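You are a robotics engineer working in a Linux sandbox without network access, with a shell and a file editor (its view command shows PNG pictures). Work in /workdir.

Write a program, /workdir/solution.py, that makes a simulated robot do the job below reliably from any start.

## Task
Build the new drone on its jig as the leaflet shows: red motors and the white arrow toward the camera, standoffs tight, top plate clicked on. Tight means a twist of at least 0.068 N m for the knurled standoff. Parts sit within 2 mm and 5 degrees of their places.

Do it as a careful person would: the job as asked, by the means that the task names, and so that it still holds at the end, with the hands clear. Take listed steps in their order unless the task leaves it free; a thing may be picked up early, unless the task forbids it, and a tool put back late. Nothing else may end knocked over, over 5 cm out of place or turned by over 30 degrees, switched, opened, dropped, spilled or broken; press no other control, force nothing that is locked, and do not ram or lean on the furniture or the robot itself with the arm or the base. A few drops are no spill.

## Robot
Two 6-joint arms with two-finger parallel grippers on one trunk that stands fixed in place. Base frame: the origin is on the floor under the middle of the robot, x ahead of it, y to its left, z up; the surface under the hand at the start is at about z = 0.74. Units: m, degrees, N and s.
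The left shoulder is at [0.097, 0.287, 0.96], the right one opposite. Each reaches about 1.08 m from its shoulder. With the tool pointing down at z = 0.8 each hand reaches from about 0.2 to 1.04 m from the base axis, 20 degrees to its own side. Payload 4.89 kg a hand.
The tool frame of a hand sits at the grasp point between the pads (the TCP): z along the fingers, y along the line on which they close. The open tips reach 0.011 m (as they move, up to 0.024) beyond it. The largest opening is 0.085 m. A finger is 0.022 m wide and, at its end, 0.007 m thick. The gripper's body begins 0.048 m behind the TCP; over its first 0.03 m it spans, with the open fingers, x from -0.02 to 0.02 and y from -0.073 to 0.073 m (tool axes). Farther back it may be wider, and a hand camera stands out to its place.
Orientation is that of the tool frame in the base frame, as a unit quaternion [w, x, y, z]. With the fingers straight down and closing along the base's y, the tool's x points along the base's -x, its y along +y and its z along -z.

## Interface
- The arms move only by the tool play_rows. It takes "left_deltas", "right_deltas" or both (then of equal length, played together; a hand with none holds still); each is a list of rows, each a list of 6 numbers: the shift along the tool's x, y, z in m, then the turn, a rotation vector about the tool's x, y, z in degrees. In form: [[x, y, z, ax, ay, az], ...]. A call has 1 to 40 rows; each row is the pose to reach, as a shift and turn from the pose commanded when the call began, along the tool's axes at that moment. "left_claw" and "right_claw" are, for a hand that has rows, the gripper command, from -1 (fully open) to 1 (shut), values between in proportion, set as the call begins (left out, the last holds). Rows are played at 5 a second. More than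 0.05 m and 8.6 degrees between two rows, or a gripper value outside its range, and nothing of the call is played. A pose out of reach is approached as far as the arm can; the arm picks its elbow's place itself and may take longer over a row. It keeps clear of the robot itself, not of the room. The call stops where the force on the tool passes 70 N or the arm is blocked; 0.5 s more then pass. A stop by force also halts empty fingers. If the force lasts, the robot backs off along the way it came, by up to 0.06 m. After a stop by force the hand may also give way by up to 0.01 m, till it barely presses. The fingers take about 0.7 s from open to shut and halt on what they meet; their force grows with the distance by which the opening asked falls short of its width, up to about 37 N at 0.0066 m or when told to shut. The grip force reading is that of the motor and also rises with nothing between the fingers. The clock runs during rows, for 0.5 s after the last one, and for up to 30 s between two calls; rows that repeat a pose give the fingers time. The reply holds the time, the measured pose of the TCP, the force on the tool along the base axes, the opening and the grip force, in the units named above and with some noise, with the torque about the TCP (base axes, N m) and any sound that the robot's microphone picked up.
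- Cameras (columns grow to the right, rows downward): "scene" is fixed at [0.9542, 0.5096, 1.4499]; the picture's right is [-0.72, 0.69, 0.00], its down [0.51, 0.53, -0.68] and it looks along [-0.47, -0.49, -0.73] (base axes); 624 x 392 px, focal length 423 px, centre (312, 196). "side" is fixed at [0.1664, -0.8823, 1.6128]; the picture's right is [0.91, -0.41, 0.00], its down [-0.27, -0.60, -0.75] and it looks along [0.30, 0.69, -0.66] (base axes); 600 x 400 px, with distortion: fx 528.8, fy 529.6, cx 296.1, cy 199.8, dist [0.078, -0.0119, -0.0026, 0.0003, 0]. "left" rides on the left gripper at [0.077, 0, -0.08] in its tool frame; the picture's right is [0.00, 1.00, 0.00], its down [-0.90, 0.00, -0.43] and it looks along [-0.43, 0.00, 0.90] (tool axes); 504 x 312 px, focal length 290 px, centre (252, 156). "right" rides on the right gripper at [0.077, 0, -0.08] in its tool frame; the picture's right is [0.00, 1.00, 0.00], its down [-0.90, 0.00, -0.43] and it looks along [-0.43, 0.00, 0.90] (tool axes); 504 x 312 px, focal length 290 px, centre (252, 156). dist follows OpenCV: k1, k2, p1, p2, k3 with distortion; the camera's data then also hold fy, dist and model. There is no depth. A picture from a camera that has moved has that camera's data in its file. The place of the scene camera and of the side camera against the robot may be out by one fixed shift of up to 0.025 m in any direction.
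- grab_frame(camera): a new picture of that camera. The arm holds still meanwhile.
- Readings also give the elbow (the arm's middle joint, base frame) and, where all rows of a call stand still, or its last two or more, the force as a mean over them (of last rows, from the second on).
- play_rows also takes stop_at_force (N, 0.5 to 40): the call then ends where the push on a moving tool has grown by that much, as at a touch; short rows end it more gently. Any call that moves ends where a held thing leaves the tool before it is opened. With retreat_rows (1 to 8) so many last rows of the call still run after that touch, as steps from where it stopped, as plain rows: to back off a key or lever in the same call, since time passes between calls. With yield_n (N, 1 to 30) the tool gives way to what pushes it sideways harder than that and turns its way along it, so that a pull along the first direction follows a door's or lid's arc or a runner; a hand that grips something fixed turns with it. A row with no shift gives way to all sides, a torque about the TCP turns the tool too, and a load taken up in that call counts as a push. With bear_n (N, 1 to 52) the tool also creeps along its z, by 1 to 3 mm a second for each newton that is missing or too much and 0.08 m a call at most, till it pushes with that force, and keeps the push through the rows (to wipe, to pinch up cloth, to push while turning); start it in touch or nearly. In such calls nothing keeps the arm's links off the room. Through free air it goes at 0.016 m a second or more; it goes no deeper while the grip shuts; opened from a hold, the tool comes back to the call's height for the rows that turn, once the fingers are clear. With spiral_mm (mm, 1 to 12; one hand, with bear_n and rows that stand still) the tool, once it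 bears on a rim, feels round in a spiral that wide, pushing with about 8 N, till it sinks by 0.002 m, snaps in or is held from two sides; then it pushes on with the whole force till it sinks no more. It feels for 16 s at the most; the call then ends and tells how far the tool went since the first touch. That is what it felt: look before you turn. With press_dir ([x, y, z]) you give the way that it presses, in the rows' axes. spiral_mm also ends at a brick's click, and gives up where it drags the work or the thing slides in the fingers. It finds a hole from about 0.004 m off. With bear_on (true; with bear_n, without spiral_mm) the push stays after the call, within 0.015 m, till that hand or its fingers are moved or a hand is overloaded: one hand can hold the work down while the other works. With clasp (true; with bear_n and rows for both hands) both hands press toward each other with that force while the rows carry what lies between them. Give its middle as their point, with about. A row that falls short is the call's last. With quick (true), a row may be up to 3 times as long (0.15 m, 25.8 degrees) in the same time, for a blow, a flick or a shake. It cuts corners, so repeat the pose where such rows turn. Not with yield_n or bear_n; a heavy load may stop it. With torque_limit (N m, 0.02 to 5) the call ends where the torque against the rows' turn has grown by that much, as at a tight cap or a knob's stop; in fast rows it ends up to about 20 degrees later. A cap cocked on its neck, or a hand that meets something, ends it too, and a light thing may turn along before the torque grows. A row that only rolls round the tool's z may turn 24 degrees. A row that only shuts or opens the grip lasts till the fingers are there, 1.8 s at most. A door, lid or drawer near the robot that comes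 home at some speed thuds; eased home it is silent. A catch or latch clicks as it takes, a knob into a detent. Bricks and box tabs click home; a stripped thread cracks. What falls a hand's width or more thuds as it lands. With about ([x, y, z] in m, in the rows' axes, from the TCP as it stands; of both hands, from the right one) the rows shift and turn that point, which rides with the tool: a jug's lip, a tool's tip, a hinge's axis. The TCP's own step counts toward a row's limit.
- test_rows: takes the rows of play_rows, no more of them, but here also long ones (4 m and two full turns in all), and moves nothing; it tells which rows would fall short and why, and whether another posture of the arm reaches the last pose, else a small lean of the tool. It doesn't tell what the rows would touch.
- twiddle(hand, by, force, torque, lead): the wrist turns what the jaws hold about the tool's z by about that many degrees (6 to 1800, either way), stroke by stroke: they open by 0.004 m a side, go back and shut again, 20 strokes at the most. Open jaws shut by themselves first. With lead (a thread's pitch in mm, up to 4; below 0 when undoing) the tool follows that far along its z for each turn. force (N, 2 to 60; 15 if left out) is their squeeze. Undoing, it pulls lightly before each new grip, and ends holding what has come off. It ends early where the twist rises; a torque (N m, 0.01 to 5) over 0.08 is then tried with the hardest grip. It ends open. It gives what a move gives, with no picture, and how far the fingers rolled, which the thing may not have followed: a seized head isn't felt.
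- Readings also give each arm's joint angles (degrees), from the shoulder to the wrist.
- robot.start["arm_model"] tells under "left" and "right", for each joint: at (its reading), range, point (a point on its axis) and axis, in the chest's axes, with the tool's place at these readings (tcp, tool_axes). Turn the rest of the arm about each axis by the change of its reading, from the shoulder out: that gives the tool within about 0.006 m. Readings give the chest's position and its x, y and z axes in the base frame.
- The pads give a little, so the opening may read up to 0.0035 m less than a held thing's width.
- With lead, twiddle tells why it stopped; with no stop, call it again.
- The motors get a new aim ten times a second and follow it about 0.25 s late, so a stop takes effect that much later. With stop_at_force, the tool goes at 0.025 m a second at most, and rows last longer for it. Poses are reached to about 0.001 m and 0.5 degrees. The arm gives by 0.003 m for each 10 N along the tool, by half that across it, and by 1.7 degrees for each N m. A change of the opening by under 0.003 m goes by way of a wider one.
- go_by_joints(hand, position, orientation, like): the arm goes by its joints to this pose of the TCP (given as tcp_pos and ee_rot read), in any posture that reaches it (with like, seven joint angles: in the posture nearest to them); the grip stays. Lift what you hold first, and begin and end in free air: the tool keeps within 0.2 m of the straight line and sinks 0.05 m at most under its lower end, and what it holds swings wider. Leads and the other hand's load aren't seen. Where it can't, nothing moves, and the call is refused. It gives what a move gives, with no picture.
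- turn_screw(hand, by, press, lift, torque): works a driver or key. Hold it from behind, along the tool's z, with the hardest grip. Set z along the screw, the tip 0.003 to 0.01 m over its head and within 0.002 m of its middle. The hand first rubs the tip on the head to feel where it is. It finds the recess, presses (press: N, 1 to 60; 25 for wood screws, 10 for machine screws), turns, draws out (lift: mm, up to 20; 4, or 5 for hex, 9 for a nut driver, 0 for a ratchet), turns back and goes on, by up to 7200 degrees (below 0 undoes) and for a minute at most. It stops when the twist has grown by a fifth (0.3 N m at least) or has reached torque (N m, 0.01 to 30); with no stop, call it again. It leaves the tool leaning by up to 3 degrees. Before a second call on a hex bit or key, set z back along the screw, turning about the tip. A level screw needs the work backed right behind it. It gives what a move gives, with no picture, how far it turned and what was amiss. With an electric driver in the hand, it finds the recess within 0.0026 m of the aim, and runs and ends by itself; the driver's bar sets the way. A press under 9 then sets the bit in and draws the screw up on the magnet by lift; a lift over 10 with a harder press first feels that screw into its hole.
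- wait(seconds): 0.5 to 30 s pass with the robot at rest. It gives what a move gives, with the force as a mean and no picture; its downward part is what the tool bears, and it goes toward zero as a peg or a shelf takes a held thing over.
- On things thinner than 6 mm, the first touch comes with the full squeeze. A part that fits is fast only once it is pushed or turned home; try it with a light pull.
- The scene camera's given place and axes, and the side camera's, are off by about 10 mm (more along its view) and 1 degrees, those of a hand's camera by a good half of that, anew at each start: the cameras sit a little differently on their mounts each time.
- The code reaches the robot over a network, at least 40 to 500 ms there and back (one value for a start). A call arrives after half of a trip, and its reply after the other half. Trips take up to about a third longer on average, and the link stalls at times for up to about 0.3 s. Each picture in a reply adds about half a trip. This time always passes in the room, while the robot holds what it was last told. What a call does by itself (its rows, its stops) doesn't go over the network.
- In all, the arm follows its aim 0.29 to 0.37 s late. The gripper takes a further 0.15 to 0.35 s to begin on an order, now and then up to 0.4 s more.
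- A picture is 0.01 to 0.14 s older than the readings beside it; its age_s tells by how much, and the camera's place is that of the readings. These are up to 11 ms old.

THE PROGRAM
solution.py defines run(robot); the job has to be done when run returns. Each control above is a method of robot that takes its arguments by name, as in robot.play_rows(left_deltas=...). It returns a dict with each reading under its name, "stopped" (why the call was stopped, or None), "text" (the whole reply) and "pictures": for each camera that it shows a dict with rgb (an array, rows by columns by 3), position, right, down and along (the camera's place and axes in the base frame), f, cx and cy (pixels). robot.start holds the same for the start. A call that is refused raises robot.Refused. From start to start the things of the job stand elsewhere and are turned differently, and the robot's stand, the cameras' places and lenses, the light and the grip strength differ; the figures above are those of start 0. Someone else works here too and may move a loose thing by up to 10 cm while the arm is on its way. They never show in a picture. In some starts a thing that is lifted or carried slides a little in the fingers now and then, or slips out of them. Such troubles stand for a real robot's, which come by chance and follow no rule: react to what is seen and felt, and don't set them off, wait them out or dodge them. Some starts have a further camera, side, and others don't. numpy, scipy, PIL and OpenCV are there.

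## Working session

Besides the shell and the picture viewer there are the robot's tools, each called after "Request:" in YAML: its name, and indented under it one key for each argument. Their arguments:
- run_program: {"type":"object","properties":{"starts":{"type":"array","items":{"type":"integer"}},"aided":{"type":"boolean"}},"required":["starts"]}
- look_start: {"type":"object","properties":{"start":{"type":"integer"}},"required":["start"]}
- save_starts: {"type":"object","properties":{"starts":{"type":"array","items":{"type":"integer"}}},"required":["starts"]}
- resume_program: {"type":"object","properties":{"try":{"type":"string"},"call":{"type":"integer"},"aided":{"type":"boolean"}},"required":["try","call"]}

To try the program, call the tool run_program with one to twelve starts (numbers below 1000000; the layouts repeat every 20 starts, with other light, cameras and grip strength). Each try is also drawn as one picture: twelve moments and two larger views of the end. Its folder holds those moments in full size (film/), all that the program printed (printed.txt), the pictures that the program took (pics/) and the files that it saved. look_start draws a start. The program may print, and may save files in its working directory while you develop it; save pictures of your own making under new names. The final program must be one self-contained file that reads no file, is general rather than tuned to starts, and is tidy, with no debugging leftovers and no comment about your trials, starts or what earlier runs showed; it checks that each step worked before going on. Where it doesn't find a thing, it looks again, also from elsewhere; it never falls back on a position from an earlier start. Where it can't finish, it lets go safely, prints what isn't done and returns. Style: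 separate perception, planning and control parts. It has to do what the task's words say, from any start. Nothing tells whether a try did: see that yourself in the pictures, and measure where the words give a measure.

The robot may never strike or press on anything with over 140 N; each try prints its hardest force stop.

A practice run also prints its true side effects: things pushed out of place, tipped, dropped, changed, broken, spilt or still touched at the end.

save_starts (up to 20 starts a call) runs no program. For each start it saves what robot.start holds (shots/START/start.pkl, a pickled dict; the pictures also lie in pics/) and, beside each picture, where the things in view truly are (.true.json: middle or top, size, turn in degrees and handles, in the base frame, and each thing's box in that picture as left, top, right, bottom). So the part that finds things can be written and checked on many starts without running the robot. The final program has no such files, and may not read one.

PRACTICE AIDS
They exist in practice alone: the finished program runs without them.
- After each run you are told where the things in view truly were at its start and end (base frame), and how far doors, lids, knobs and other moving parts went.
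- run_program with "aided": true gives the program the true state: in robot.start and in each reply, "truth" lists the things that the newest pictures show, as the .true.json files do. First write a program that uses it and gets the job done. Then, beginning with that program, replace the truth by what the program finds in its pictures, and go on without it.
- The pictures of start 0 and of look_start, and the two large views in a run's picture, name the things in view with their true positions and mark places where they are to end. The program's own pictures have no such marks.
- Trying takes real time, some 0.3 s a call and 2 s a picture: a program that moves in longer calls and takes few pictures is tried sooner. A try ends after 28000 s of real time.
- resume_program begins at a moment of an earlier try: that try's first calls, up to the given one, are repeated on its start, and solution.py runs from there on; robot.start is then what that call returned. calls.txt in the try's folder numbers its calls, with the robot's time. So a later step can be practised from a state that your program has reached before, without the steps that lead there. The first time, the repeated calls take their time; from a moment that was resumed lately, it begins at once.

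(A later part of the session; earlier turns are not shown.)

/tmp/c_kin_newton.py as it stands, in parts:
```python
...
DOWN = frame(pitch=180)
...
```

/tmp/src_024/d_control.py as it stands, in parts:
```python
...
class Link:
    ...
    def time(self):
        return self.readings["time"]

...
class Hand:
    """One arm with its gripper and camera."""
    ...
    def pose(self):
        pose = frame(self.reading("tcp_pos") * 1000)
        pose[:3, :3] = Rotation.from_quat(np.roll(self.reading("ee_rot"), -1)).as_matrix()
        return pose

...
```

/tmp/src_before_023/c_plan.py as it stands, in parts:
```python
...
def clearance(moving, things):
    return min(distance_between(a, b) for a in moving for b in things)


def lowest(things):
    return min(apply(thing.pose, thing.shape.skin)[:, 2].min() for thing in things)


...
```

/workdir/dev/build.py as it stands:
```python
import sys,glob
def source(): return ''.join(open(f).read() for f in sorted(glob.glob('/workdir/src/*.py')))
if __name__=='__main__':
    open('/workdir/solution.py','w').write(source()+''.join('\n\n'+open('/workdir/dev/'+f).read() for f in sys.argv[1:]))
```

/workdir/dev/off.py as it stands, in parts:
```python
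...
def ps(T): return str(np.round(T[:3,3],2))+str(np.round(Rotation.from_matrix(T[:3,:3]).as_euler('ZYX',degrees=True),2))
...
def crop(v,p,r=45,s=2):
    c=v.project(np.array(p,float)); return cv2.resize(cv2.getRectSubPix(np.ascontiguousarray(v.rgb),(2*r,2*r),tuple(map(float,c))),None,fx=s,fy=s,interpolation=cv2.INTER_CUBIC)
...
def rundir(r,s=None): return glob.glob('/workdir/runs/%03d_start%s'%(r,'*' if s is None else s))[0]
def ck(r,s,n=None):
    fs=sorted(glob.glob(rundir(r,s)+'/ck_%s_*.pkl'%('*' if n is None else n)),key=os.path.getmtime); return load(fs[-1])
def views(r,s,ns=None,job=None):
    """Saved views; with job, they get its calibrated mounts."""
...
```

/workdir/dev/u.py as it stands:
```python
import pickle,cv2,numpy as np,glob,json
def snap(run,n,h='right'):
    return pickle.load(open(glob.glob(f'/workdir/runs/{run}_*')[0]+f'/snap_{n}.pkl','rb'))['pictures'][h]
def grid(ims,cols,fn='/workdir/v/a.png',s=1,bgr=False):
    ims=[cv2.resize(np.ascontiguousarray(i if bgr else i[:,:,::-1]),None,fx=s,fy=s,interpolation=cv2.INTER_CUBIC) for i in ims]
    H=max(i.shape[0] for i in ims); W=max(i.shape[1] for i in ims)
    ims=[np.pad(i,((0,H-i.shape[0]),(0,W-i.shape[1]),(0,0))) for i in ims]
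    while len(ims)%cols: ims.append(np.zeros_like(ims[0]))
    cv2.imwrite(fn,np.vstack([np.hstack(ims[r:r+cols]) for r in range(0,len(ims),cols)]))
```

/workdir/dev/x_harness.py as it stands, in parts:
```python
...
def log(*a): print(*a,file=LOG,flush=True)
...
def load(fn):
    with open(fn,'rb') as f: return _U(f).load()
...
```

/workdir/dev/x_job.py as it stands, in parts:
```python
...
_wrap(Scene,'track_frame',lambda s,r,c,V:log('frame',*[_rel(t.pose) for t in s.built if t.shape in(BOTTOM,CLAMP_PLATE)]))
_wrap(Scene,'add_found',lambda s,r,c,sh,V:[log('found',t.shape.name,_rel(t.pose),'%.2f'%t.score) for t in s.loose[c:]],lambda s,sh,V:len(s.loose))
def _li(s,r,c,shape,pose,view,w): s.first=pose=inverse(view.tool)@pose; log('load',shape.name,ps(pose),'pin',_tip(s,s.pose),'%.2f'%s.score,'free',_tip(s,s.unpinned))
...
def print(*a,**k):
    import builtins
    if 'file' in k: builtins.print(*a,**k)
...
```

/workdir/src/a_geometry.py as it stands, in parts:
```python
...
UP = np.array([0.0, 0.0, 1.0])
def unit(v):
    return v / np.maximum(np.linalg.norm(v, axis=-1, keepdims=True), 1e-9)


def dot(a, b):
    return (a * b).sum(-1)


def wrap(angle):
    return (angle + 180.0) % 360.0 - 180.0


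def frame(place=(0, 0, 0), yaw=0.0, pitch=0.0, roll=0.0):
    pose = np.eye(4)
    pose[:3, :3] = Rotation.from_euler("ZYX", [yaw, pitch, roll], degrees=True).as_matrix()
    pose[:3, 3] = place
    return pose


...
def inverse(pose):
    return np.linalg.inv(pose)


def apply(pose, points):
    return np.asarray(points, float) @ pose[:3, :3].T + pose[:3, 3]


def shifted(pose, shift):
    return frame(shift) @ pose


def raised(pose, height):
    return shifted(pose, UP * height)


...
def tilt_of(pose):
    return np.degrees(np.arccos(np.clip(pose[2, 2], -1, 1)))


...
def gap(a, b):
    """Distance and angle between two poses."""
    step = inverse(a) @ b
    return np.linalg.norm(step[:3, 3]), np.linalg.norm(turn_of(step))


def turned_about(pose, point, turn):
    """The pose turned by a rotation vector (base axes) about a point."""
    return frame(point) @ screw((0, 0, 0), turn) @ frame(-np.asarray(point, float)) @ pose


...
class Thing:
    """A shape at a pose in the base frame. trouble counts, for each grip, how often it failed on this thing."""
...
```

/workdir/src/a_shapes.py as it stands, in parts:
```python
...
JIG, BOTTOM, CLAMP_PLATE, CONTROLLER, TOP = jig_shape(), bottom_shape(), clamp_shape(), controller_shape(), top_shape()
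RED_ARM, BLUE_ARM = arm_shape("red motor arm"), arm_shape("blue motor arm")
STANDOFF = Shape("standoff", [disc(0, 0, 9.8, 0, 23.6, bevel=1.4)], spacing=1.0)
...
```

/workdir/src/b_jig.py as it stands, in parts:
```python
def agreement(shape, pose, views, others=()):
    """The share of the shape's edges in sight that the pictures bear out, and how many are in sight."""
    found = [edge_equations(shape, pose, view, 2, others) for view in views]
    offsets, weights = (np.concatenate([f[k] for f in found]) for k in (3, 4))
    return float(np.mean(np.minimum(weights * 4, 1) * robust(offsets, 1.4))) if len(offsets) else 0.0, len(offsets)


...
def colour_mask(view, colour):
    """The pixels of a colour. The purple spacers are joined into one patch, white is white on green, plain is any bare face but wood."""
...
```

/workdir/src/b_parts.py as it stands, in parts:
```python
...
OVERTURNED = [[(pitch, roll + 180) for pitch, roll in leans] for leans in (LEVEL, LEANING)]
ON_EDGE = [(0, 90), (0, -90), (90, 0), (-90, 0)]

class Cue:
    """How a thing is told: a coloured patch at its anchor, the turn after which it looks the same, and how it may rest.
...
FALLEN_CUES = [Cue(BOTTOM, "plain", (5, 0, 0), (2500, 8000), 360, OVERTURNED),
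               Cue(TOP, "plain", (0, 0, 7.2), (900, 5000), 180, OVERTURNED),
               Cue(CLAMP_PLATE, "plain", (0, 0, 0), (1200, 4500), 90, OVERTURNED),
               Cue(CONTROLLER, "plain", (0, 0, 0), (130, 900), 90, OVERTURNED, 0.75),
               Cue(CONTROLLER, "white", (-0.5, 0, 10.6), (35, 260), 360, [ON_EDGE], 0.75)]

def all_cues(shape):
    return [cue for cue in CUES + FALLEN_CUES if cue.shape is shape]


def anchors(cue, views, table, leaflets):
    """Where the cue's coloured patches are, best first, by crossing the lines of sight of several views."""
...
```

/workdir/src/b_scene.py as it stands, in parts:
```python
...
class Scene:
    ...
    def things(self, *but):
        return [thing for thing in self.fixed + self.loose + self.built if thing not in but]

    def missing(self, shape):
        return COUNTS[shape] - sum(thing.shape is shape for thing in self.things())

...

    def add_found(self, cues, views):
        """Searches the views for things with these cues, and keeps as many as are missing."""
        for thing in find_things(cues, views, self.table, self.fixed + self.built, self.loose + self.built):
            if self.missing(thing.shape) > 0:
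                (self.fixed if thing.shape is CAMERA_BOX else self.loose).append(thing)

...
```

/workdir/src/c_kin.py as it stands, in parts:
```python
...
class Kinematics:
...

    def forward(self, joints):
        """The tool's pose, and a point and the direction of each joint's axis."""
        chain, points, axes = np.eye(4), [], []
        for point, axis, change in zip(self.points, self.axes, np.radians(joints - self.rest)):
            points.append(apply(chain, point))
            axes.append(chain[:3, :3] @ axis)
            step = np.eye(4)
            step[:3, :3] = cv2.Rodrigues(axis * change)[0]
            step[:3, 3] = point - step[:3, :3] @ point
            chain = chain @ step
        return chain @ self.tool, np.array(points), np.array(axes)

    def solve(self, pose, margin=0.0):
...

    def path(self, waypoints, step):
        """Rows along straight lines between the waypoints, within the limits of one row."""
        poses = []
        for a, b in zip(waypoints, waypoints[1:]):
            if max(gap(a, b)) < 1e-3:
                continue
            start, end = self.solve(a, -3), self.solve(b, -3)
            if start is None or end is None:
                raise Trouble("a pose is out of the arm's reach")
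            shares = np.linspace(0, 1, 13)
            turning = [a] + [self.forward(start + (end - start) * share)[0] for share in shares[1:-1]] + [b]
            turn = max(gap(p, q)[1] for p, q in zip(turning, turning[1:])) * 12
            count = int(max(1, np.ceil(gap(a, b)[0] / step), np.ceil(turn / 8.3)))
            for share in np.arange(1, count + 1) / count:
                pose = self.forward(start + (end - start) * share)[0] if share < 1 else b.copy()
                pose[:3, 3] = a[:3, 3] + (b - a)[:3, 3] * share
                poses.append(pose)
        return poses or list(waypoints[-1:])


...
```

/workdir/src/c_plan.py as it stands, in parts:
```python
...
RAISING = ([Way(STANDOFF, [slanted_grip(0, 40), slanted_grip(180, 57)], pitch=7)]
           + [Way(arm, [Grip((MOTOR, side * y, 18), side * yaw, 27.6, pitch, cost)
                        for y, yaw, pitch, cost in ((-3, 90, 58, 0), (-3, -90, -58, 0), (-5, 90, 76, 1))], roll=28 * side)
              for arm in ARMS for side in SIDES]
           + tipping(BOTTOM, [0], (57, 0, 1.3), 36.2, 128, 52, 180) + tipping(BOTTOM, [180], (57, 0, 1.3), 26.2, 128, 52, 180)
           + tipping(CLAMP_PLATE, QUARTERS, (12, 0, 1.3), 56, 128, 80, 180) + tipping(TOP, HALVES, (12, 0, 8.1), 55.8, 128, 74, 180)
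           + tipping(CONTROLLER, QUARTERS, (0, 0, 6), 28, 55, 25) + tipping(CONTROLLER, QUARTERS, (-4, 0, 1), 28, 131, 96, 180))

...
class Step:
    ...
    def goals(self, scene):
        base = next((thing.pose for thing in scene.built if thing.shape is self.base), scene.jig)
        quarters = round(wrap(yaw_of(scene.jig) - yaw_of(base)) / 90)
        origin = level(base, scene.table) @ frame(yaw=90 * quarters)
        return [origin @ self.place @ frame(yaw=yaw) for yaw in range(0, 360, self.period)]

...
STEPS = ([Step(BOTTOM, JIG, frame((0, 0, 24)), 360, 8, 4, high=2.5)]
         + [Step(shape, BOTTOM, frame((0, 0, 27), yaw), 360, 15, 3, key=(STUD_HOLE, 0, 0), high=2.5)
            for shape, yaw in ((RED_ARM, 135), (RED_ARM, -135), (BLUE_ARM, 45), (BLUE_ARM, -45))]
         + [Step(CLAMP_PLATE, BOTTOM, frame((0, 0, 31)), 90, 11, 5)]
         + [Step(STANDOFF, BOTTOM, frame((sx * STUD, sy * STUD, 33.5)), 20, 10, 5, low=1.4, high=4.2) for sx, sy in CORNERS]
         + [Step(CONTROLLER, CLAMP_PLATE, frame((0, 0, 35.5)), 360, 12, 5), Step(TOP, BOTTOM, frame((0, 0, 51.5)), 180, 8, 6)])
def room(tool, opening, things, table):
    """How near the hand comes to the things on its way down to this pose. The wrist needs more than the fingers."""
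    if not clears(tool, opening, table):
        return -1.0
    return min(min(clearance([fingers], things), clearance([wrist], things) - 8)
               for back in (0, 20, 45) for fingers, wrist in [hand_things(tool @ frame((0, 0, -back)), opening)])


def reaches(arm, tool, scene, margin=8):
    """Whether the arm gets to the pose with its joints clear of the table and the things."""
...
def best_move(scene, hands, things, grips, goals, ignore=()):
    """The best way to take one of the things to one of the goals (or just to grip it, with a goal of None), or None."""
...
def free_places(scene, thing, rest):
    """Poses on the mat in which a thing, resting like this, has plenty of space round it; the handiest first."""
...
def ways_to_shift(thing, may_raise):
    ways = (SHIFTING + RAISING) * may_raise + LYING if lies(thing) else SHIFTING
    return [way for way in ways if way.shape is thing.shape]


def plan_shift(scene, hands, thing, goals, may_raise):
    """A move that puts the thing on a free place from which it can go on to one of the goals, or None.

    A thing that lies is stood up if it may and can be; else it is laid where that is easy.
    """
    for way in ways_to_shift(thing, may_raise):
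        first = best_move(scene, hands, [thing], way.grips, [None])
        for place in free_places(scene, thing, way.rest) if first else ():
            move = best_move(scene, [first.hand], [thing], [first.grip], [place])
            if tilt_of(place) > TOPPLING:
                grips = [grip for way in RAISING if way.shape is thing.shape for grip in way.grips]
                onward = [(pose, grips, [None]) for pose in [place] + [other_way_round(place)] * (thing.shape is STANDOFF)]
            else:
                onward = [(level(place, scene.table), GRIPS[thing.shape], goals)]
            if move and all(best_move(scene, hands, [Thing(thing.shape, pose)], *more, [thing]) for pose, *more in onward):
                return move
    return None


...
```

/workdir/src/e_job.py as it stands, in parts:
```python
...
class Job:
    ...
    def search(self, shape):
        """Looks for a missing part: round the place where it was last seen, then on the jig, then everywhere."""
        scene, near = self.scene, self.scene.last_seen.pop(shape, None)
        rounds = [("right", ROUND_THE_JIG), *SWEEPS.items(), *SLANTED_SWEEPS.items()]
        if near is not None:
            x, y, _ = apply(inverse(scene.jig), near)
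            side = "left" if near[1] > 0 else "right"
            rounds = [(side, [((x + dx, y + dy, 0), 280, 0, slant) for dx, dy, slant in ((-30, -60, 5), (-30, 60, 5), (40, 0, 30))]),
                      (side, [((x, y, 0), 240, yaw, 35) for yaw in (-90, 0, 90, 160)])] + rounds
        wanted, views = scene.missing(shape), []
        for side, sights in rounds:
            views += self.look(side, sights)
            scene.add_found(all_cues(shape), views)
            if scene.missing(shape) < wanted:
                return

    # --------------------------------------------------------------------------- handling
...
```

```bash
cd /workdir; awk '/FORCED DROP flight/{f=1} /OUTCOME flight/{f=0} f' runs/026_start112/log.txt | grep -v grab_frame | cut -c1-190 | grep -v "'claw': -1.0" | tail -n +61 | grep -v rows1\ | head -24; grep -E "#(118|119|120|121) " runs/026_start112/log.txt | cut -c1-200;  awk '/FORCED DROP top/{f=1} /OUTCOME top/{f=0} f' runs/026_start112/log.txt | grep -E "^(TAKE|load|follow|measure)|claw': 1.0|left the tool" | cut -c1-190
```

```text
  #187 406s r rows2 {'claw': 1.0} [ 549.9 -238.4  771.8] F [0.1, -0.5, 0.0] w28.1 g31   
load flight controller [-2.19 -0.47 19.69][-179.53   49.42    0.67] pin [ 0.5  0.  -0.   0.   0.  -0.2] 0.79 free [ 1.3 -0.1 -2.5  0.   5.4 -0.2]
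  #189 408s r rows4  [ 549.1 -239.   806.3] F [0.0, 0.4, -0.1] w28.1 g31   
  #190 414s r rows23  [ 541.1 -244.4  837. ] F [-0.5, -0.6, 0.1] w28.1 g31   
  #191 418s r rows13  [ 535.1 -247.2  816.3] F [-0.5, 0.5, 0.4] w28.1 g31   
follow flight controller  pin [ 0.4 -0.1  0.   0.   0.  -0.5] 0.82 free [ 1.2 -0.4 -2.9  0.   7.1 -0.2] 0.74 
  #193 420s r rows4  [ 535.5 -248.1  783.7] F [-0.7, 0.0, -1.2] w28.1 g31   
  #194 423s r rows15 {'stop_at_force': 2.5} [ 535.7 -248.4  770.1] F [-0.7, 0.2, 0.6] w28.1 g31 stopped in row 11 (right): TOUCH  
  #195 425s r rows2 {'claw': 0.13} [ 535.7 -248.4  770.1] F [0.4, -0.2, 0.5] w36.7 g0   
  #196 427s r rows5  [ 535.6 -248.8  811.3] F [0.2, -0.2, -0.1] w36.7 g0   
measure flight controller [-110.   -185.42   14.91][ 89.98 -84.   180.  ] -> True [-110.15 -184.79   13.95][-107.98  -89.24   15.73] [0.86, 0.79, 0.84]
NOWAY [-110.15 -184.79   13.95][-107.98  -89.24   15.73]
SEARCH flight controller [ 536.07032504 -229.34289373  753.9291051 ]
  #246 621s r rows13  [ 399.3 -520.8 1050.3] F [-0.8, -0.1, -0.5] w84.7 g0   
  #259 670s l rows12  [ 403.2  519.4 1049.1] F [-0.1, -0.2, 0.2] w85.1 g0   
  #276 723s r rows6  [ 400.7 -520.9 1049.1] F [0.7, 0.3, -0.1] w84.7 g0   
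SEARCH flight controller None
  #293 777s l rows7  [ 395.6  519.7 1050.9] F [1.5, -0.8, -0.3] w85.1 g0   
  #322 879s r rows13  [ 398.2 -517.9 1052.8] F [0.2, -0.3, 0.5] w84.7 g0   
  #335 928s l rows12  [ 400.7  520.1 1049.8] F [0.2, -0.1, 1.1] w85.1 g0   
  #352 981s r rows6  [ 396. -519. 1050.] F [-0.7, 0.7, -0.2] w84.7 g0   
  #118 269s l rows21 {'claw': -1.0} [404.4 -98.7 837.5] F [-0.4, 0.5, -0.2] w85.1 g0   
  #119 271s l rows3 {'claw': -1.0} [ 403.9 -157.6  818.8] F [0.0, 0.1, 0.3] w85.1 g0   
  #120 grab_frame left
  #121 273s l rows4 {'claw': -1.0} [ 408.  -209.3  819.4] F [0.1, -0.7, 0.2] w85.1 g0   
measure top plate [-199.14 -246.36   26.43][ 128.82   -8.66 -172.12] -> True [-199.41 -245.53   27.59][ 128.93   -8.79 -173.92] [0.6, 0.61, 0.67]
TAKE right top plate [-199.41 -245.53   27.59][ 128.93   -8.79 -173.92] grip [27.79  0.   -4.24][180.  52.  -0.] to [ -89.74 -245.62   39.35][-150.02  -74.     -0.  ]
  #415 1136s r rows2 {'claw': 1.0} [ 430.6 -274.6  776. ] F [-0.6, -0.5, 0.7] w56.5 g31   
load top plate [13.36  0.13 24.29][179.56  52.01  -0.23] pin [ 0.6 -0.5  0.  -0.   0.   0.3] 0.56 free [ 1.4 -0.4  1.2  0.1 -1.6  0.7]
  #418 1141s r rows24  [ 450.2 -280.   861.5] F [1.0, -0.1, 1.0] w0.1 g24 stopped in row 8 (right): the held thing left the tool; the commanded pose is now the measured one  
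TROUBLE the right hand stopped on its way: stopped in row 8 (right hand): the held thing left the tool; the commanded pose is now the measured one
measure top plate [-229.85 -141.58   24.66][ 164.79    4.83 -179.46] -> True [-229.53 -141.97   24.29][ 164.86    4.11 -179.81] [0.77, 0.69, 0.78]
TAKE right top plate [-229.53 -141.97   24.29][ 164.86    4.11 -179.81] grip [ 0.    0.   -8.04][ 0. -0.  0.] to [ -65. -225.   23.][119.98   0.   180.  ]
  #473 1260s r rows2 {'claw': 1.0} [ 415.8 -191.5  772.2] F [-0.2, -0.4, 0.2] w56.0 g30   
load top plate [-0.22 -0.33  8.03][ 0.28 -0.18  0.14] pin [-0.   0.2  0.  -0.   0.   0. ] 0.69 free [ 0.1  0.2 -0.2 -0.2  0.2  0. ]
  #475 1263s r rows4  [ 415.4 -191.9  805. ] F [-0.4, 0.1, -0.5] w8.4 g2 stopped in row 4 (right): the held thing left the tool; the commanded pose is now the measured one  
TROUBLE the right hand stopped on its way: stopped in row 4 (right hand): the held thing left the tool; the commanded pose is now the measured one
measure top plate [-228.24 -140.13   25.71][ 156.06    3.38 -178.62] -> True [-228.43 -140.44   24.43][156.13   3.93 179.73] [0.72, 0.75, 0.76]
TAKE right top plate [-228.43 -140.44   24.43][156.13   3.93 179.73] grip [ 0.    0.   -8.04][ 0. -0.  0.] to [ -65. -225.   23.][119.98   0.   180.  ]
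  #494 1295s r rows2 {'claw': 1.0} [ 417.  -190.   772.2] F [-0.2, 0.3, 0.5] w56.2 g31   
load top plate [-0.18 -0.27  7.88][-0.2  -0.13  0.05] pin [-0.2  0.2 -0.  -0.  -0.   0.2] 0.70 free [-0.   0.2 -0.3 -0.2  0.1  0.2]
follow top plate  pin [-0.1  0.2 -0.  -0.  -0.   0.1] 0.75 free [ 0.1  0.2 -0.2 -0.3 -0.   0.1] 0.78 
measure top plate [ -65. -225.   23.][119.98   0.   180.  ] -> True [ -63.75 -225.96   22.89][ 120.06   -1.58 -179.61] [0.56, 0.6, 0.62]
TAKE right top plate [ -63.75 -225.96   22.89][ 120.06   -1.58 -179.61] grip [-27.79   0.    -4.24][-0. 52. -0.] to [ -76.25 -225.     39.35][-0.02 74.    0.  ]
  #514 1332s r rows2 {'claw': 1.0} [ 596.4 -299.6  766.3] F [1.0, -0.1, 0.2] w56.2 g31   
load top plate [13.48 -0.24 24.29][  0.32 -52.15  -0.16] pin [ 1.1  0.2  0.   0.  -0.   0.1] 0.60 free [ 2.2  0.2  1.1 -0.1 -2.  -0.2]
follow top plate  pin [ 0.8  0.3  0.   0.  -0.   0.4] 0.50 free [ 1.9  0.2  1.5 -0.1 -2.1 -0.4] 0.76 
measure top plate [-108.08 -225.77    2.55][-1.56  5.29  0.06] -> True [-108.05 -225.9     2.02][-1.8   5.1  -0.24] [0.77, 0.77, 0.68]
```

```bash
cd /workdir; for d in runs/02[2346]_start*; do awk '/^SEARCH/{s=1} /^found/{if(s)print $2,$3,$NF; s=0}' $d/log.txt; done | awk '{print $1,$NF}' | sort | awk '{a[$1]=a[$1]" "$2} END{for(k in a)print k,a[k]}'; echo; for d in runs/02[2346]_start*; do awk '/^CHECKPOINT/{exit} /^found/{print $2,$NF}' $d/log.txt; done | sort | awk '{n[$1]++; if(n[$1]<=6)a[$1]=a[$1]" "$2} END{for(k in a)print k,n[k],a[k]}'
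```

```text
flight  0.48 0.78 0.79 0.80 0.82
red  0.61 0.67 0.68 0.75 0.75 0.78 0.78 0.81 0.83 0.84 0.85 0.86 0.87
bottom  0.47 0.49 0.66 0.73 0.74 0.74 0.75
top  0.64 0.69 0.70 0.72 0.72 0.76
clamp  0.74 0.75 0.77 0.78 0.84 0.84 0.86
blue  0.45 0.46 0.47 0.47 0.61 0.74 0.76 0.79 0.81 0.82 0.83 0.85

flight 41  0.46 0.59 0.67 0.71 0.74 0.74
red 84  0.53 0.72 0.74 0.74 0.74 0.75
bottom 42  0.64 0.65 0.65 0.66 0.67 0.67
top 42  0.58 0.65 0.66 0.68 0.68 0.69
clamp 41  0.75 0.77 0.78 0.78 0.78 0.79
standoff 167  0.58 0.59 0.59 0.60 0.60 0.61
blue 84  0.64 0.66 0.67 0.70 0.74 0.74
```

```bash
cd /workdir; python3 - <<'E'
p='src/c_kin.py'; s=open(p).read()
a=s.index('    def forward(self'); b=s.index('    def path(self')
s=s[:a]+'''    def forward(self, joints):
        """The tool's pose, and a point on each joint's axis."""
        chain, points = np.eye(4), []
        for point, axis, change in zip(self.points, self.axes, joints - self.rest):
            points.append(apply(chain, point))
            chain = turned_about(np.eye(4), point, axis * change) if len(points) == 1 else chain @ turned_about(np.eye(4), point, axis * change)
        return chain @ self.tool, np.array(points)

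    def solve(self, pose, margin=0.0):
        pass

'''+s[b:]
E
grep -n "forward(" src/*.py; grep -n "def turned_about" -A4 src/a_geometry.py
```

```text
src/c_kin.py:22:    def forward(self, joints):
src/c_kin.py:43:            tool, points, axes = self.forward(joints)
src/c_kin.py:64:            turning = [a] + [self.forward(start + (end - start) * share)[0] for share in shares[1:-1]] + [b]
src/c_kin.py:68:                pose = self.forward(start + (end - start) * share)[0] if share < 1 else b.copy()
src/c_plan.py:155:    points = arm.forward(joints)[1][2:5]
86:def turned_about(pose, point, turn):
87-    """The pose turned by a rotation vector (base axes) about a point."""
88-    return frame(point) @ screw((0, 0, 0), turn) @ frame(-np.asarray(point, float)) @ pose
89-
90-
```

```bash
cd /workdir; python3 - <<'E'
p='src/c_kin.py'; s=open(p).read()
a=s.index('    def forward(self'); b=s.index('    def path(self')
s=s[:a]+'''    def hinge(self, joint, change):
        """How a change of one joint moves all that lies beyond it."""
        motion = np.eye(4)
        motion[:3, :3] = cv2.Rodrigues(self.axes[joint] * np.radians(change))[0]
        motion[:3, 3] = self.points[joint] - motion[:3, :3] @ self.points[joint]
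        return motion

    def forward(self, joints):
        """The tool's pose, and a point on each joint's axis."""
        chain, points = np.eye(4), []
        for joint, change in enumerate(joints - self.rest):
            points.append(apply(chain, self.points[joint]))
            chain = chain @ self.hinge(joint, change)
        return chain @ self.tool, np.array(points)

    def solve(self, pose, margin=0.0):
        """The joint angles that reach the pose in the arm's usual posture, or None."""
        (base, shoulder, elbow, _, wrist, flange), (up, side, _, nod, bend, roll) = self.points, self.axes
        crank = dot(flange - wrist, bend)
        centre, motion = wrist + bend * crank, pose @ inverse(self.tool)

        # The first joint swings the arm's plane, which passes the wrist's centre at a fixed offset.
        out, offset = (apply(motion, centre) - base) * (1, 1, 0), dot(centre - base, side)
        if out @ out <= offset ** 2:
            return None
        swing = angle_about(up, side, offset * out + np.sqrt(out @ out - offset ** 2) * np.cross(UP, out))
        motion = self.hinge(0, -swing) @ motion

        # In that plane, upper arm and forearm make a triangle with the line to the wrist.
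        aim = unit(np.cross(side, motion[:3, :3] @ roll)) * np.sign(dot(np.cross(side, roll), bend))
        sides = np.array([elbow - shoulder, wrist - elbow, apply(motion, centre) - aim * crank - shoulder])
        upper, fore, span = np.linalg.norm(np.cross(sides, side), axis=1)
        if not abs(upper - fore) < span < upper + fore:
            return None
        flex = np.degrees(np.arccos((span ** 2 - upper ** 2 - fore ** 2) / (2 * upper * fore))) - angle_about(side, *sides[:2])
        lift = angle_about(side, apply(self.hinge(2, flex), wrist) - shoulder, sides[2])

        # The wrist's three joints make the rest of the turn.
        changes = [swing, lift, flex, angle_about(nod, bend, aim) - (lift + flex) * dot(side, nod)]
        for joint in (1, 2, 3):
            motion = self.hinge(joint, -changes[joint]) @ motion
        changes.append(angle_about(bend, roll, motion[:3, :3] @ roll))
        changes.append(angle_about(roll, bend, (self.hinge(4, -changes[4]) @ motion)[:3, :3] @ bend))
        low, high = self.limits.T
        joints = (low + high) / 2 + wrap(self.rest + changes - (low + high) / 2)
        return joints if ((joints > low + margin) & (joints < high - margin)).all() else None

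'''+s[b:]
open(p,'w').write(s)
p='src/a_geometry.py'; s=open(p).read()
s=s.replace('''def frame(place''','''def angle_about(axis, a, b):
    """The turn about the axis that takes direction a toward direction b."""
    return np.degrees(np.arctan2(axis @ np.cross(a, b), a @ b - (axis @ a) * (axis @ b)))


def frame(place''',1)
open(p,'w').write(s)
E
cd dev; cat > t54.py <<'E'
from off import *
import off
old={**off.__dict__}; exec(open('/tmp/c_kin_newton.py').read(),old)
rng=np.random.default_rng(0)
for sh in (0,3,7):
  s=pickle.load(open(f'/workdir/shots/{sh}/start.pkl','rb'))
  for side in('left','right'):
    class L: readings=s
    h=Hand(L,side); A=h.arm; B=old['Kinematics'](s['arm_model'][side],s,h.pose); n=collections.Counter(); e=[0,0,0]; ta=tb=0
    for k in range(600):
        p=frame(rng.uniform((300,-500,760),(950,500,1100)),rng.uniform(-180,180))@frame(pitch=rng.uniform(0,90)*(k%2))@DOWN@frame(yaw=rng.uniform(-180,180))
        t0=time.time(); a=A.solve(p); t1=time.time(); b=B.solve(p); tb+=time.time()-t1; ta+=t1-t0; n[k%2,a is None,b is None]+=1
        if a is not None: g=gap(A.forward(a)[0],p); e=np.maximum(e,[*g,0 if b is None else np.abs(a-b).max()])
    print(side,sorted(n.items()),np.round(e,2),'%.2f %.2f ms'%(ta/.6,tb/.6))
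E
python3 t54.py
```

```text
left [((0, False, False), 201), ((0, True, True), 99), ((1, False, False), 194), ((1, False, True), 1), ((1, True, True), 105)] [0.14 0.   0.11] 0.72 6.43 ms
right [((0, False, False), 203), ((0, True, True), 97), ((1, False, False), 189), ((1, True, True), 111)] [0.15 0.01 0.2 ] 0.70 6.35 ms
left [((0, False, False), 208), ((0, True, True), 92), ((1, False, False), 172), ((1, True, True), 128)] [0.17 0.   0.13] 0.69 6.69 ms
right [((0, False, False), 200), ((0, True, True), 100), ((1, False, False), 175), ((1, True, True), 125)] [0.14 0.   0.07] 0.70 6.57 ms
left [((0, False, False), 205), ((0, True, True), 95), ((1, False, False), 180), ((1, True, True), 120)] [0.18 0.   0.07] 0.72 6.33 ms
right [((0, False, False), 186), ((0, True, True), 114), ((1, False, False), 189), ((1, False, True), 1), ((1, True, True), 110)] [0.12 0.   0.08] 0.72 6.94 ms
```

```bash
cd /workdir/dev; cat > t55.py <<'E'
from off import *
import off,re
old={**off.__dict__}; exec(open('/tmp/c_kin_newton.py').read(),old)
for s in (113,116,117):
    L=open(rundir(26,s)+'/log.txt').read().split('\n'); k=[i for i,l in enumerate(L) if l.startswith('FORCED')][-1]
    nums=lambda l:[float(x) for x in re.findall(r'-?\d+\.?\d*',l[l.index('['):])]
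    f=nums(L[k]); ld=nums([l for l in L[:k] if l.startswith('load')][-1])[:6]
    job=ck(26,s); tool=job.scene.jig@frame(f[:3],*f[3:6])@inverse(frame(ld[:3],*ld[3:])); A=job.hands['right'].arm
    print(s,ps(tool),A.solve(tool,-3),A.solve(tool,-100)); B=copy.copy(A); B.__class__=old['Kinematics']; print('  newton',B.solve(tool,-3),B.solve(tool,-100))
E
python3 t55.py; grep -B3 -m1 TROUBLE ../runs/026_start114/log.txt | cut -c1-200; grep -m2 TAKE ../runs/026_start114/log.txt
```

```text
113 [ 720.36 -261.93  859.72][-64.67 -82.74   4.72] [-13.51222742  78.08740245  29.76702955   7.44274715  44.07651755  -8.1238311 ] [-13.51222742  78.08740245  29.76702955   7.44274715  44.07651755  -8.1238311 ]
  newton None [-13.51231049 106.6123933  -29.74776828 -23.54644627  44.07631453  -8.12343683]
116 [ 444.44 -115.04  905.56][ 44.93 -79.57   0.2 ] [ 29.98433273  64.99940909  52.23869655  16.43823138 104.89828797   2.76962384] [ 29.98433273  64.99940909  52.23869655  16.43823138 104.89828797   2.76962384]
  newton [ 29.98417995  65.00000583  52.23154585  16.43166188 104.89833294   2.77023096] [ 29.98417995  65.00000583  52.23154585  16.43166188 104.89833294   2.77023096]
117 [ 647.02 -222.83  855.81][-46.82 -82.7    1.41] [-8.24137282 72.27772306 42.78394759 15.85186553 53.19826487 -5.75476503] [-8.24137282 72.27772306 42.78394759 15.85186553 53.19826487 -5.75476503]
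  newton None [ -8.24157392 113.25537795 -42.78824953 -28.74467407  53.19846019  -5.75593572]
  #101 194s r rows4  [ 749.9 -159.5  810.7] F [0.1, 0.3, 0.2] w24.1 g45   
  #102 196s r rows6  [ 732.  -190.6  820.3] F [-0.1, -0.8, -0.8] w24.1 g45   
  #103 200s r rows26  [ 731.  -190.   974.2] F [0.7, -0.5, 0.0] w24.1 g44   
TROUBLE the right hand stopped on its way: out of reach
TAKE right clamp plate [ -70.06 -187.73   -0.53][7.95 0.73 0.32] grip [-0.    0.   31.15][135.   0. 180.] to False
TAKE right top plate [ 105.31 -209.7    -0.28][101.63  -0.89   0.26] grip [ 0.   -0.   35.15][ -0.   0. 180.] to False
```

```bash
cd /workdir/dev; cat > t56.py <<'E'
from off import *
import off
job=ck(26,112,110); sc=job.scene; V=views(26,112,range(197,218),job); print([v.n for v in V]); hands=list(job.hands.values())
sc.loose=[t for t in sc.loose if t.shape is not CONTROLLER]
p=sc.jig@frame((-110.15,-184.79,13.95),-107.98,-89.24,15.73); t=Thing(CONTROLLER,p); sc.loose.append(t)
print(ps(p),[round(agreement(CONTROLLER,p,[v],sc.things(t))[0],2) for v in V])
for w in ways_to_shift(t,True):
    for g in w.grips[:1]:
        tool=p@g.pose
        if tilt_of(tool)>90: print(ps(w.rest),round(tilt_of(tool)),[reaches(h.arm,tool,sc) for h in hands],room(tool,g.openings[0],sc.things(t),sc.table))
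grid([crop(v,t.middle,40,3) for v in V]+[(crop(type('X',(),dict(rgb=np.dstack([colour_mask(v,'white')*255]*3),project=v.project)),t.middle,40,3)) for v in V],len(V))
cue=FALLEN_CUES[-1]; print(apply(p,cue.anchor),np.round(anchors(cue,V[3:],sc.table,[])))
E
python3 t56.py
```

```text
[198, 200, 202, 204, 206, 208, 210, 212, 214, 216]
[ 535.85 -234.79  753.86][-107.96  -89.24   15.73] [0.86, 0.79, 0.84, 0.71, 0.71, 0.58, 0.39, 0.66, 0.83, 0.49]
[0. 0. 0.][0. 0. 0.] 91 [False, np.False_] -1.0
[0.   0.   5.85][  0. -25.   0.] 146 [True, True] -4.068764186499564
[0.   0.   5.85][-90.   0.  25.] 91 [False, False] -1.0
[0.   0.   5.85][ 90.   0. -25.] 90 [False, np.False_] -1.0
[ 0.    0.   14.91][180. -84. 180.] 138 [True, False] -1.0
[ 536.26793919 -224.19109308  753.49670677] [[ 525. -230.  768.]
 [ 548. -230.  763.]
 [ 476. -223.  744.]
 [ 530. -229.  759.]
 [ 536. -230.  748.]
 [ 545. -162.  744.]
 [ 431. -214.  744.]
 [ 438. -169.  744.]
 [ 669. -282.  762.]
 [ 686. -285.  747.]
 [ 536. -195.  799.]
 [ 677. -247.  771.]
 [ 511. -193.  796.]
 [ 517. -174.  757.]
 [ 552. -182.  744.]
 [ 518. -166.  744.]
 [ 678. -300.  744.]
 [ 721. -245.  744.]
 [ 536. -232.  763.]
 [ 564. -172.  760.]
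 [ 525. -165.  744.]
 [ 571. -188.  744.]
 [ 626. -323.  754.]
 [ 485. -182.  751.]
 [ 632. -280.  751.]
 [ 754. -103.  751.]
 [ 757.  -80.  751.]
 [ 446.  125.  751.]]
```

View /workdir/v/a.png

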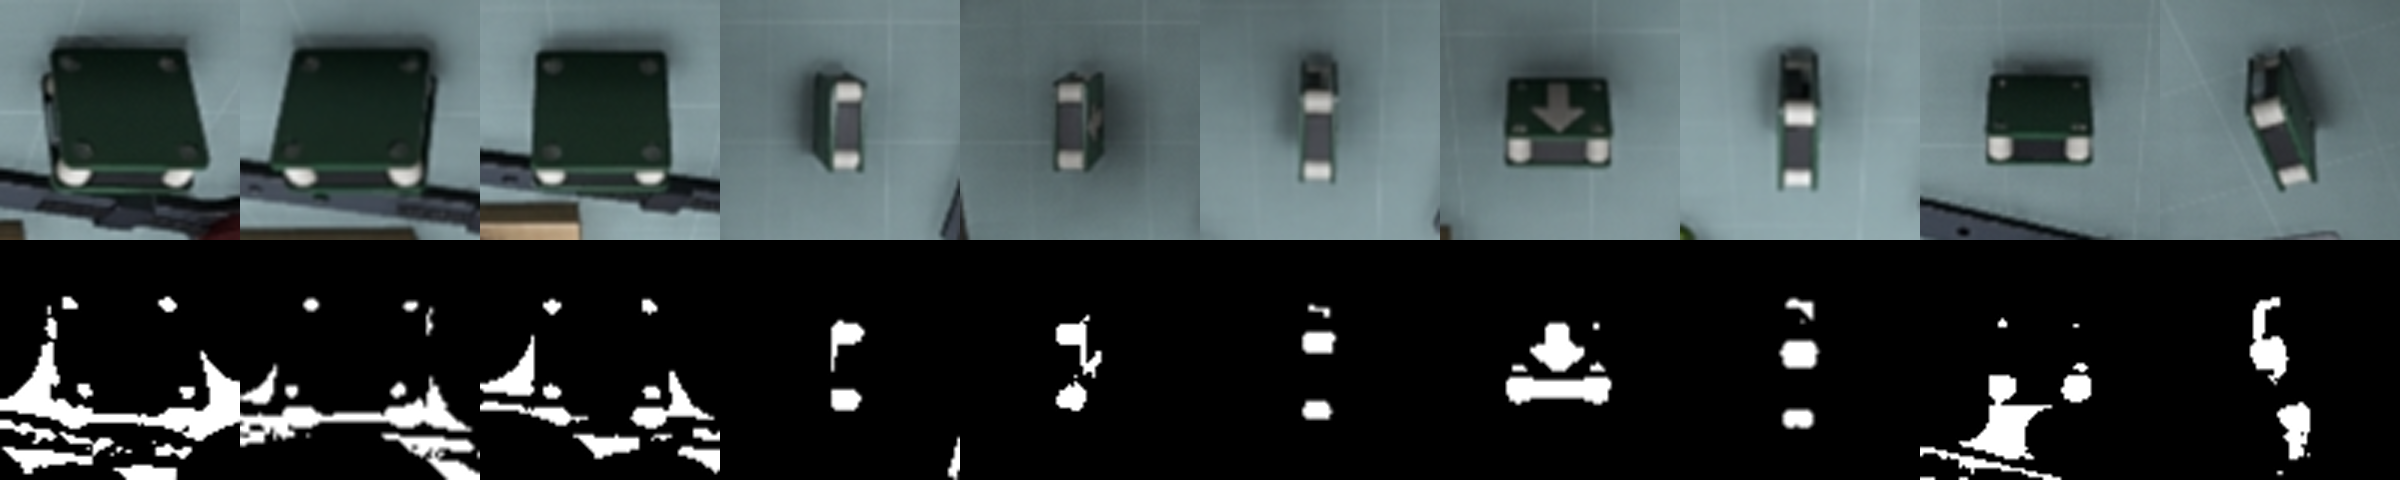

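```bash
cd /workdir; python3 - <<'E'
p='src/b_parts.py'; s=open(p).read()
s=s.replace('ON_EDGE = [(0, 90), (0, -90), (90, 0), (-90, 0)]','ON_EDGE = [(0, 90), (-90, 0)]')
s=s.replace('Cue(CONTROLLER, "white", (-0.5, 0, 10.6), (35, 260), 360, [ON_EDGE], 0.75)','Cue(CONTROLLER, "white", (12, 12, 5.5), (25, 120), 360, [ON_EDGE], 0.72)')
open(p,'w').write(s)
p='src/b_scene.py'; s=open(p).read()
s=s.replace('''    def add_found(self, cues, views):
        """Searches the views for things with these cues, and keeps as many as are missing."""''','''    def add_found(self, cues, views, least=0.0):
        """Searches the views for things with these cues and this score, and keeps as many as are missing."""''')
s=s.replace("            if self.missing(thing.shape) > 0:\n                (self","            if self.missing(thing.shape) > 0 and thing.score > least:\n                (self")
open(p,'w').write(s)
p='src/e_job.py'; s=open(p).read()
s=s.replace('''            scene.add_found(all_cues(shape), views)
            if scene.missing(shape) < wanted:
                return
''','''            scene.add_found(all_cues(shape), views, least=0.55)
            if scene.missing(shape) < wanted:
                return
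        scene.add_found(all_cues(shape), views)
''')
open(p,'w').write(s)
p='src/c_plan.py'; s=open(p).read()
s=s.replace('''                grips = [grip for way in RAISING if way.shape is thing.shape for grip in way.grips]
''','''                grips = [grip for then in RAISING if then.shape is thing.shape and tilt_of(then.rest) < tilt_of(place) - 10
                         for grip in then.grips]
''')
open(p,'w').write(s)
E
sed -i "s/lambda s,r,c,sh,V:\[log('found'/lambda s,r,c,sh,V,**k:[log('found'/; s/lambda s,sh,V:len(s.loose)/lambda s,sh,V,**k:len(s.loose)/" dev/x_job.py
cd dev; cat > t56.py <<'E'
from off import *
def show(m,sc): return m and (m.hand.side,ps(m.grip.pose),m.grip.width,round(room(m.thing.pose@m.grip.pose,m.grip.openings[0],sc.things(m.thing),sc.table),1),m.goal is not None and ps(inverse(sc.jig)@m.goal))
job=ck(26,112,110); sc=job.scene; V=views(26,112,range(203,218),job); hands=list(job.hands.values()); goals=STEPS[-2].goals(sc)
for k in (3,7):
    sc.loose=[t for t in sc.loose if t.shape is not CONTROLLER]; t0=time.time(); sc.add_found(all_cues(CONTROLLER),V[:k]); print([(ps(t.pose),t.score) for t in sc.loose if t.shape is CONTROLLER],time.time()-t0)
sc.loose=[t for t in sc.loose if t.shape is not CONTROLLER]
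for p in (frame((-110.15,-184.79,13.95),-107.98,-89.24,15.73),frame((-109.83,-195.27,10.2),30.82,.25,-179.79)):
    t=Thing(CONTROLLER,sc.jig@p); sc.loose.append(t)
    for k in range(3):
        t0=time.time(); m=plan_shift(sc,hands,t,goals,True); print(show(m,sc),time.time()-t0)
        if not m or tilt_of(m.goal)<85: break
        t.pose=m.goal
    sc.loose.remove(t)
job=ck(26,113,sorted(int(f.split('_')[-2]) for f in glob.glob(rundir(26,113)+'/ck_*'))[2]); sc=job.scene; n=sorted(int(f.split('_')[-2]) for f in glob.glob(rundir(26,113)+'/ck_*'))[2]
V=views(26,113,range(n,n+17),job); print([v.n for v in V]); t0=time.time(); sc.add_found(all_cues(CONTROLLER),V); print([(ps(t.pose),t.score) for t in sc.loose if t.shape is CONTROLLER],time.time()-t0)
grid([crop(v,(671,-168,754),40,3) for v in V],8)
E
python3 t56.py
```

```text
[('[ 535.96 -224.18  753.09][-1.   -0.1  89.84]', 0.7764288289303277)] 7.639963865280151
[] 20.01671838760376
None 0.13237285614013672
('right', '[ -0.    0.  -17.9][180.  -0.   0.]', 28, 17, '[-110.  -195.    10.9][ 29.98   0.   180.  ]') 3.584001064300537
('right', '[ -0.    0.  -17.9][180.  -0.   0.]', 28, 17, '[-110.  -195.    10.9][ 29.98   0.   180.  ]') 3.630659580230713
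('right', '[ -0.    0.  -17.9][180.  -0.   0.]', 28, 17, '[-110.  -195.    10.9][ 29.98   0.   180.  ]') 3.546570301055908
[108, 110, 112, 114, 116, 118, 120]
[('[ 670.83 -173.88  754.28][-63.77 -89.26 -21.34]', 0.7536198589246416)] 21.50037384033203
```

View /workdir/v/a.png

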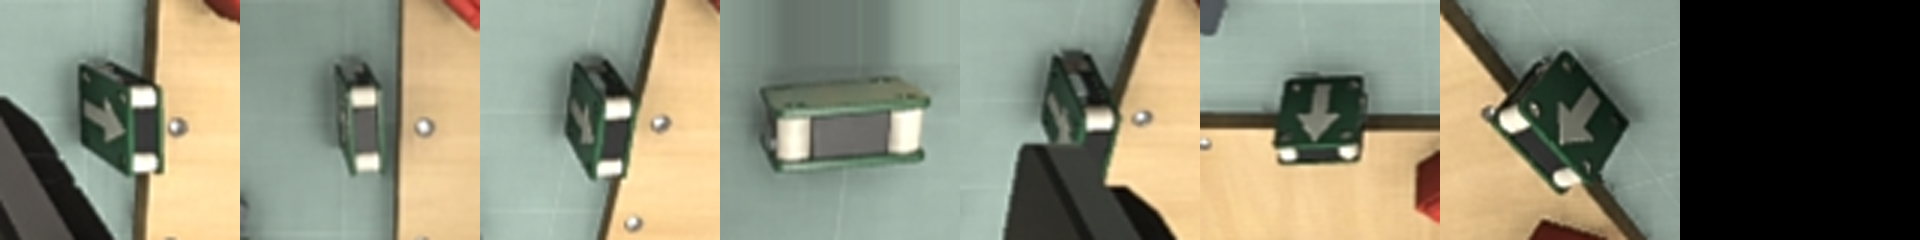

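```bash
cd /workdir/dev; cat > t57.py <<'E'
from off import *
job=ck(26,112,110); sc=job.scene; hands=list(job.hands.values()); goals=STEPS[-2].goals(sc)
sc.loose=[t for t in sc.loose if t.shape is not CONTROLLER]
t=Thing(CONTROLLER,sc.jig@frame((-110,-195,10.9),30,0,180)); sc.loose.append(t)
up=[g for w in RAISING if w.shape is CONTROLLER and tilt_of(w.rest)<45 for g in w.grips]
for w in RAISING:
    if w.shape is CONTROLLER and tilt_of(w.rest)>45:
        f=best_move(sc,hands,[t],w.grips,[None]); print(ps(w.rest),f and f.hand.side)
        if not f: continue
        P=free_places(sc,t,w.rest); C=collections.Counter()
        for p in P:
            tool=p@f.grip.pose; r=reaches(f.hand.arm,tool,sc) and reaches(f.hand.arm,raised(tool,50),sc); rm=room(tool,37,sc.things(t),sc.table)
            on=max(room(p@g.pose,37,sc.things(t),sc.table) for g in up if tilt_of(p@g.pose)>120)
            if r: print('  ',ps(inverse(sc.jig)@p),round(rm,1),round(on,1),bool(best_move(sc,hands,[Thing(CONTROLLER,p)],up,[None],[t])))
E
python3 t57.py | head -30
```

```text
[ 0.    0.   14.91][180. -84. 180.] right
   [-105.3  -192.29   14.91][-150.02  -84.    180.  ] 4.5 -1.0 False
   [-110.   -174.58   14.91][-90.02 -84.   180.  ] -5.4 -1.0 False
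   [-110.   -185.42   14.91][ 89.98 -84.   180.  ] 17 -1.0 False
   [  -5.   -144.58   14.91][-90.02 -84.   180.  ] -11.0 -1.0 False
   [-107.29 -190.31   14.91][-120.02  -84.    180.  ] -5.3 -1.0 False
   [-114.7  -197.71   14.91][ 29.98 -84.   180.  ] -4.4 -1.0 False
   [  -5.   -155.42   14.91][ 89.98 -84.   180.  ] 4.9 -1.0 False
   [  12.71 -160.31   14.91][-120.02  -84.    180.  ] -11.3 -1.0 False
   [  29.69 -167.71   14.91][ 149.98  -84.   -180.  ] 9.9 -1.0 False
   [  19.58 -165.     14.91][ -0.02 -84.   180.  ] 8.0 -1.0 False
   [-112.71 -199.69   14.91][ 59.98 -84.   180.  ] 17 -1.0 False
   [  20.31 -162.29   14.91][ -30.02  -84.   -180.  ] -11.8 -1.0 False
   [-112.71 -175.3    14.91][ -60.02  -84.   -180.  ] 2.5 -1.0 False
   [-107.29 -184.7    14.91][119.98 -84.   180.  ] 6.2 -1.0 False
   [   7.29 -169.69   14.91][ 59.98 -84.   180.  ] 5.2 -1.0 False
   [-105.31 -197.71   14.91][ 149.98  -84.   -180.  ] 10.6 -1.0 False
   [  22.29 -160.3    14.91][ -60.02  -84.   -180.  ] -4.3 -1.0 False
   [  27.71 -169.7    14.91][119.98 -84.   180.  ] -3.2 -1.0 False
   [  29.7  -162.29   14.91][-150.02  -84.    180.  ] -1.3 -1.0 False
   [ 104.69 -272.71   14.91][ 149.98  -84.   -180.  ] 5.3 -1.0 False
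   [-115.42 -195.     14.91][ -0.02 -84.   180.  ] -1.8 -1.0 False
   [-114.69 -192.29   14.91][ -30.02  -84.   -180.  ] 11.2 -1.0 False
   [  97.29 -265.3    14.91][ -60.02  -84.   -180.  ] 9.0 -1.0 False
   [ 102.71 -274.7    14.91][119.98 -84.   180.  ] 8.8 -1.0 False
   [  95.31 -267.29   14.91][ -30.02  -84.   -180.  ] -8.3 -1.0 False
   [ 104.7  -267.29   14.91][-150.02  -84.    180.  ] -32.0 -1.0 False
   [ 102.71 -265.31   14.91][-120.02  -84.    180.  ] -16.1 -1.0 False
   [ 100.   -264.58   14.91][-90.02 -84.   180.  ] 4.8 -1.0 False
   [  20.3  -167.71   14.91][ 29.98 -84.   180.  ] 10.2 -1.0 False
```

```bash
cd /workdir; sed -i 's/tipping(CONTROLLER, QUARTERS, (0, 0, 6), 28, 55, 25)/tipping(CONTROLLER, QUARTERS, (0, 0, 6), 28, 62, 28)/' src/c_plan.py; cd dev; cat > t58.py <<'E'
# chains of shifts from random overturned poses, in surveyed scenes
from off import *
rng=np.random.default_rng(int(sys.argv[1]))
for r,s in [(24,s) for s in range(92,104)][int(sys.argv[1])::2]:
    f=sorted(glob.glob(rundir(r,s)+'/ck_*.pkl'),key=lambda f:int(f.split('_')[-2]))[0]; job=load(f); sc=job.scene; hands=list(job.hands.values()); out=[]; t0=time.time()
    for h in hands: h.arm.limits[-2]=(15,165)
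    for shape,roll in ((CONTROLLER,180),(CONTROLLER,90),(CLAMP_PLATE,180),(TOP,180),(BOTTOM,180),(RED_ARM,90),(STANDOFF,90)):
        t=next((t for t in sc.loose if t.shape is shape),None); goals=next(x for x in STEPS if x.shape is shape).goals(sc)
        if not t: continue
        home=t.pose
        for _ in range(200):
            p=frame(yaw=rng.uniform(0,360))@frame(roll=roll); p=shifted(p,apply(sc.jig,(rng.uniform(-200,100),rng.uniform(-250,250),0))-apply(p,shape.middle)*(1,1,0))
            t.pose=raised(p,sc.table-lowest([Thing(shape,p)]))
            if clearance([t],sc.things(t))>2: break
        res='loop'
        for k in range(5):
            m=plan_shift(sc,hands,t,goals,True)
            if not m: res='NONE%d'%k; break
            if tilt_of(m.goal)<85: res=k+1; break
            t.pose=m.goal
        t.pose=home; out.append((shape.name[:5],roll,res))
    print(s,out,'%.0fs'%(time.time()-t0),flush=True)
E
export OMP_NUM_THREADS=1 OPENBLAS_NUM_THREADS=1; (timeout 560 python3 t58.py 0 > /tmp/o0 2>&1 & timeout 560 python3 t58.py 1 > /tmp/o1 2>&1; wait); cat /tmp/o0 /tmp/o1
```

```text
92 [('fligh', 180, 2), ('fligh', 90, 1), ('clamp', 180, 2), ('top p', 180, 1), ('botto', 180, 'loop'), ('red m', 90, 1), ('stand', 90, 'NONE0')] 8s
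94 [('fligh', 180, 2), ('fligh', 90, 'NONE0'), ('clamp', 180, 1), ('top p', 180, 1), ('botto', 180, 1), ('red m', 90, 1), ('stand', 90, 'NONE0')] 3s
96 [('fligh', 180, 2), ('fligh', 90, 1), ('clamp', 180, 1), ('top p', 180, 2), ('botto', 180, 1), ('red m', 90, 1), ('stand', 90, 'NONE0')] 4s
98 [('fligh', 180, 3), ('fligh', 90, 'NONE0'), ('clamp', 180, 2), ('top p', 180, 2), ('botto', 180, 1), ('red m', 90, 1), ('stand', 90, 'NONE0')] 5s
100 [('fligh', 180, 3), ('fligh', 90, 1), ('clamp', 180, 2), ('top p', 180, 2), ('botto', 180, 1), ('red m', 90, 1), ('stand', 90, 'NONE0')] 5s
102 [('fligh', 180, 3), ('fligh', 90, 1), ('clamp', 180, 1), ('top p', 180, 2), ('botto', 180, 2), ('red m', 90, 1), ('stand', 90, 'NONE0')] 6s
93 [('fligh', 180, 2), ('fligh', 90, 1), ('clamp', 180, 2), ('top p', 180, 1), ('botto', 180, 2), ('red m', 90, 1), ('stand', 90, 'NONE0')] 5s
95 [('fligh', 180, 2), ('fligh', 90, 1), ('clamp', 180, 2), ('top p', 180, 1), ('botto', 180, 1), ('red m', 90, 1), ('stand', 90, 'NONE0')] 4s
97 [('fligh', 180, 2), ('fligh', 90, 1), ('clamp', 180, 2), ('top p', 180, 1), ('botto', 180, 1), ('red m', 90, 1), ('stand', 90, 'NONE0')] 4s
99 [('fligh', 180, 3), ('fligh', 90, 1), ('clamp', 180, 2), ('top p', 180, 1), ('botto', 180, 1), ('red m', 90, 1), ('stand', 90, 'NONE0')] 5s
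101 [('fligh', 180, 2), ('fligh', 90, 1), ('clamp', 180, 2), ('top p', 180, 2), ('botto', 180, 2), ('red m', 90, 1), ('stand', 90, 'NONE0')] 6s
103 [('fligh', 180, 2), ('fligh', 90, 'NONE0'), ('clamp', 180, 2), ('top p', 180, 1), ('botto', 180, 2), ('red m', 90, 1), ('stand', 90, 'NONE0')] 6s
```

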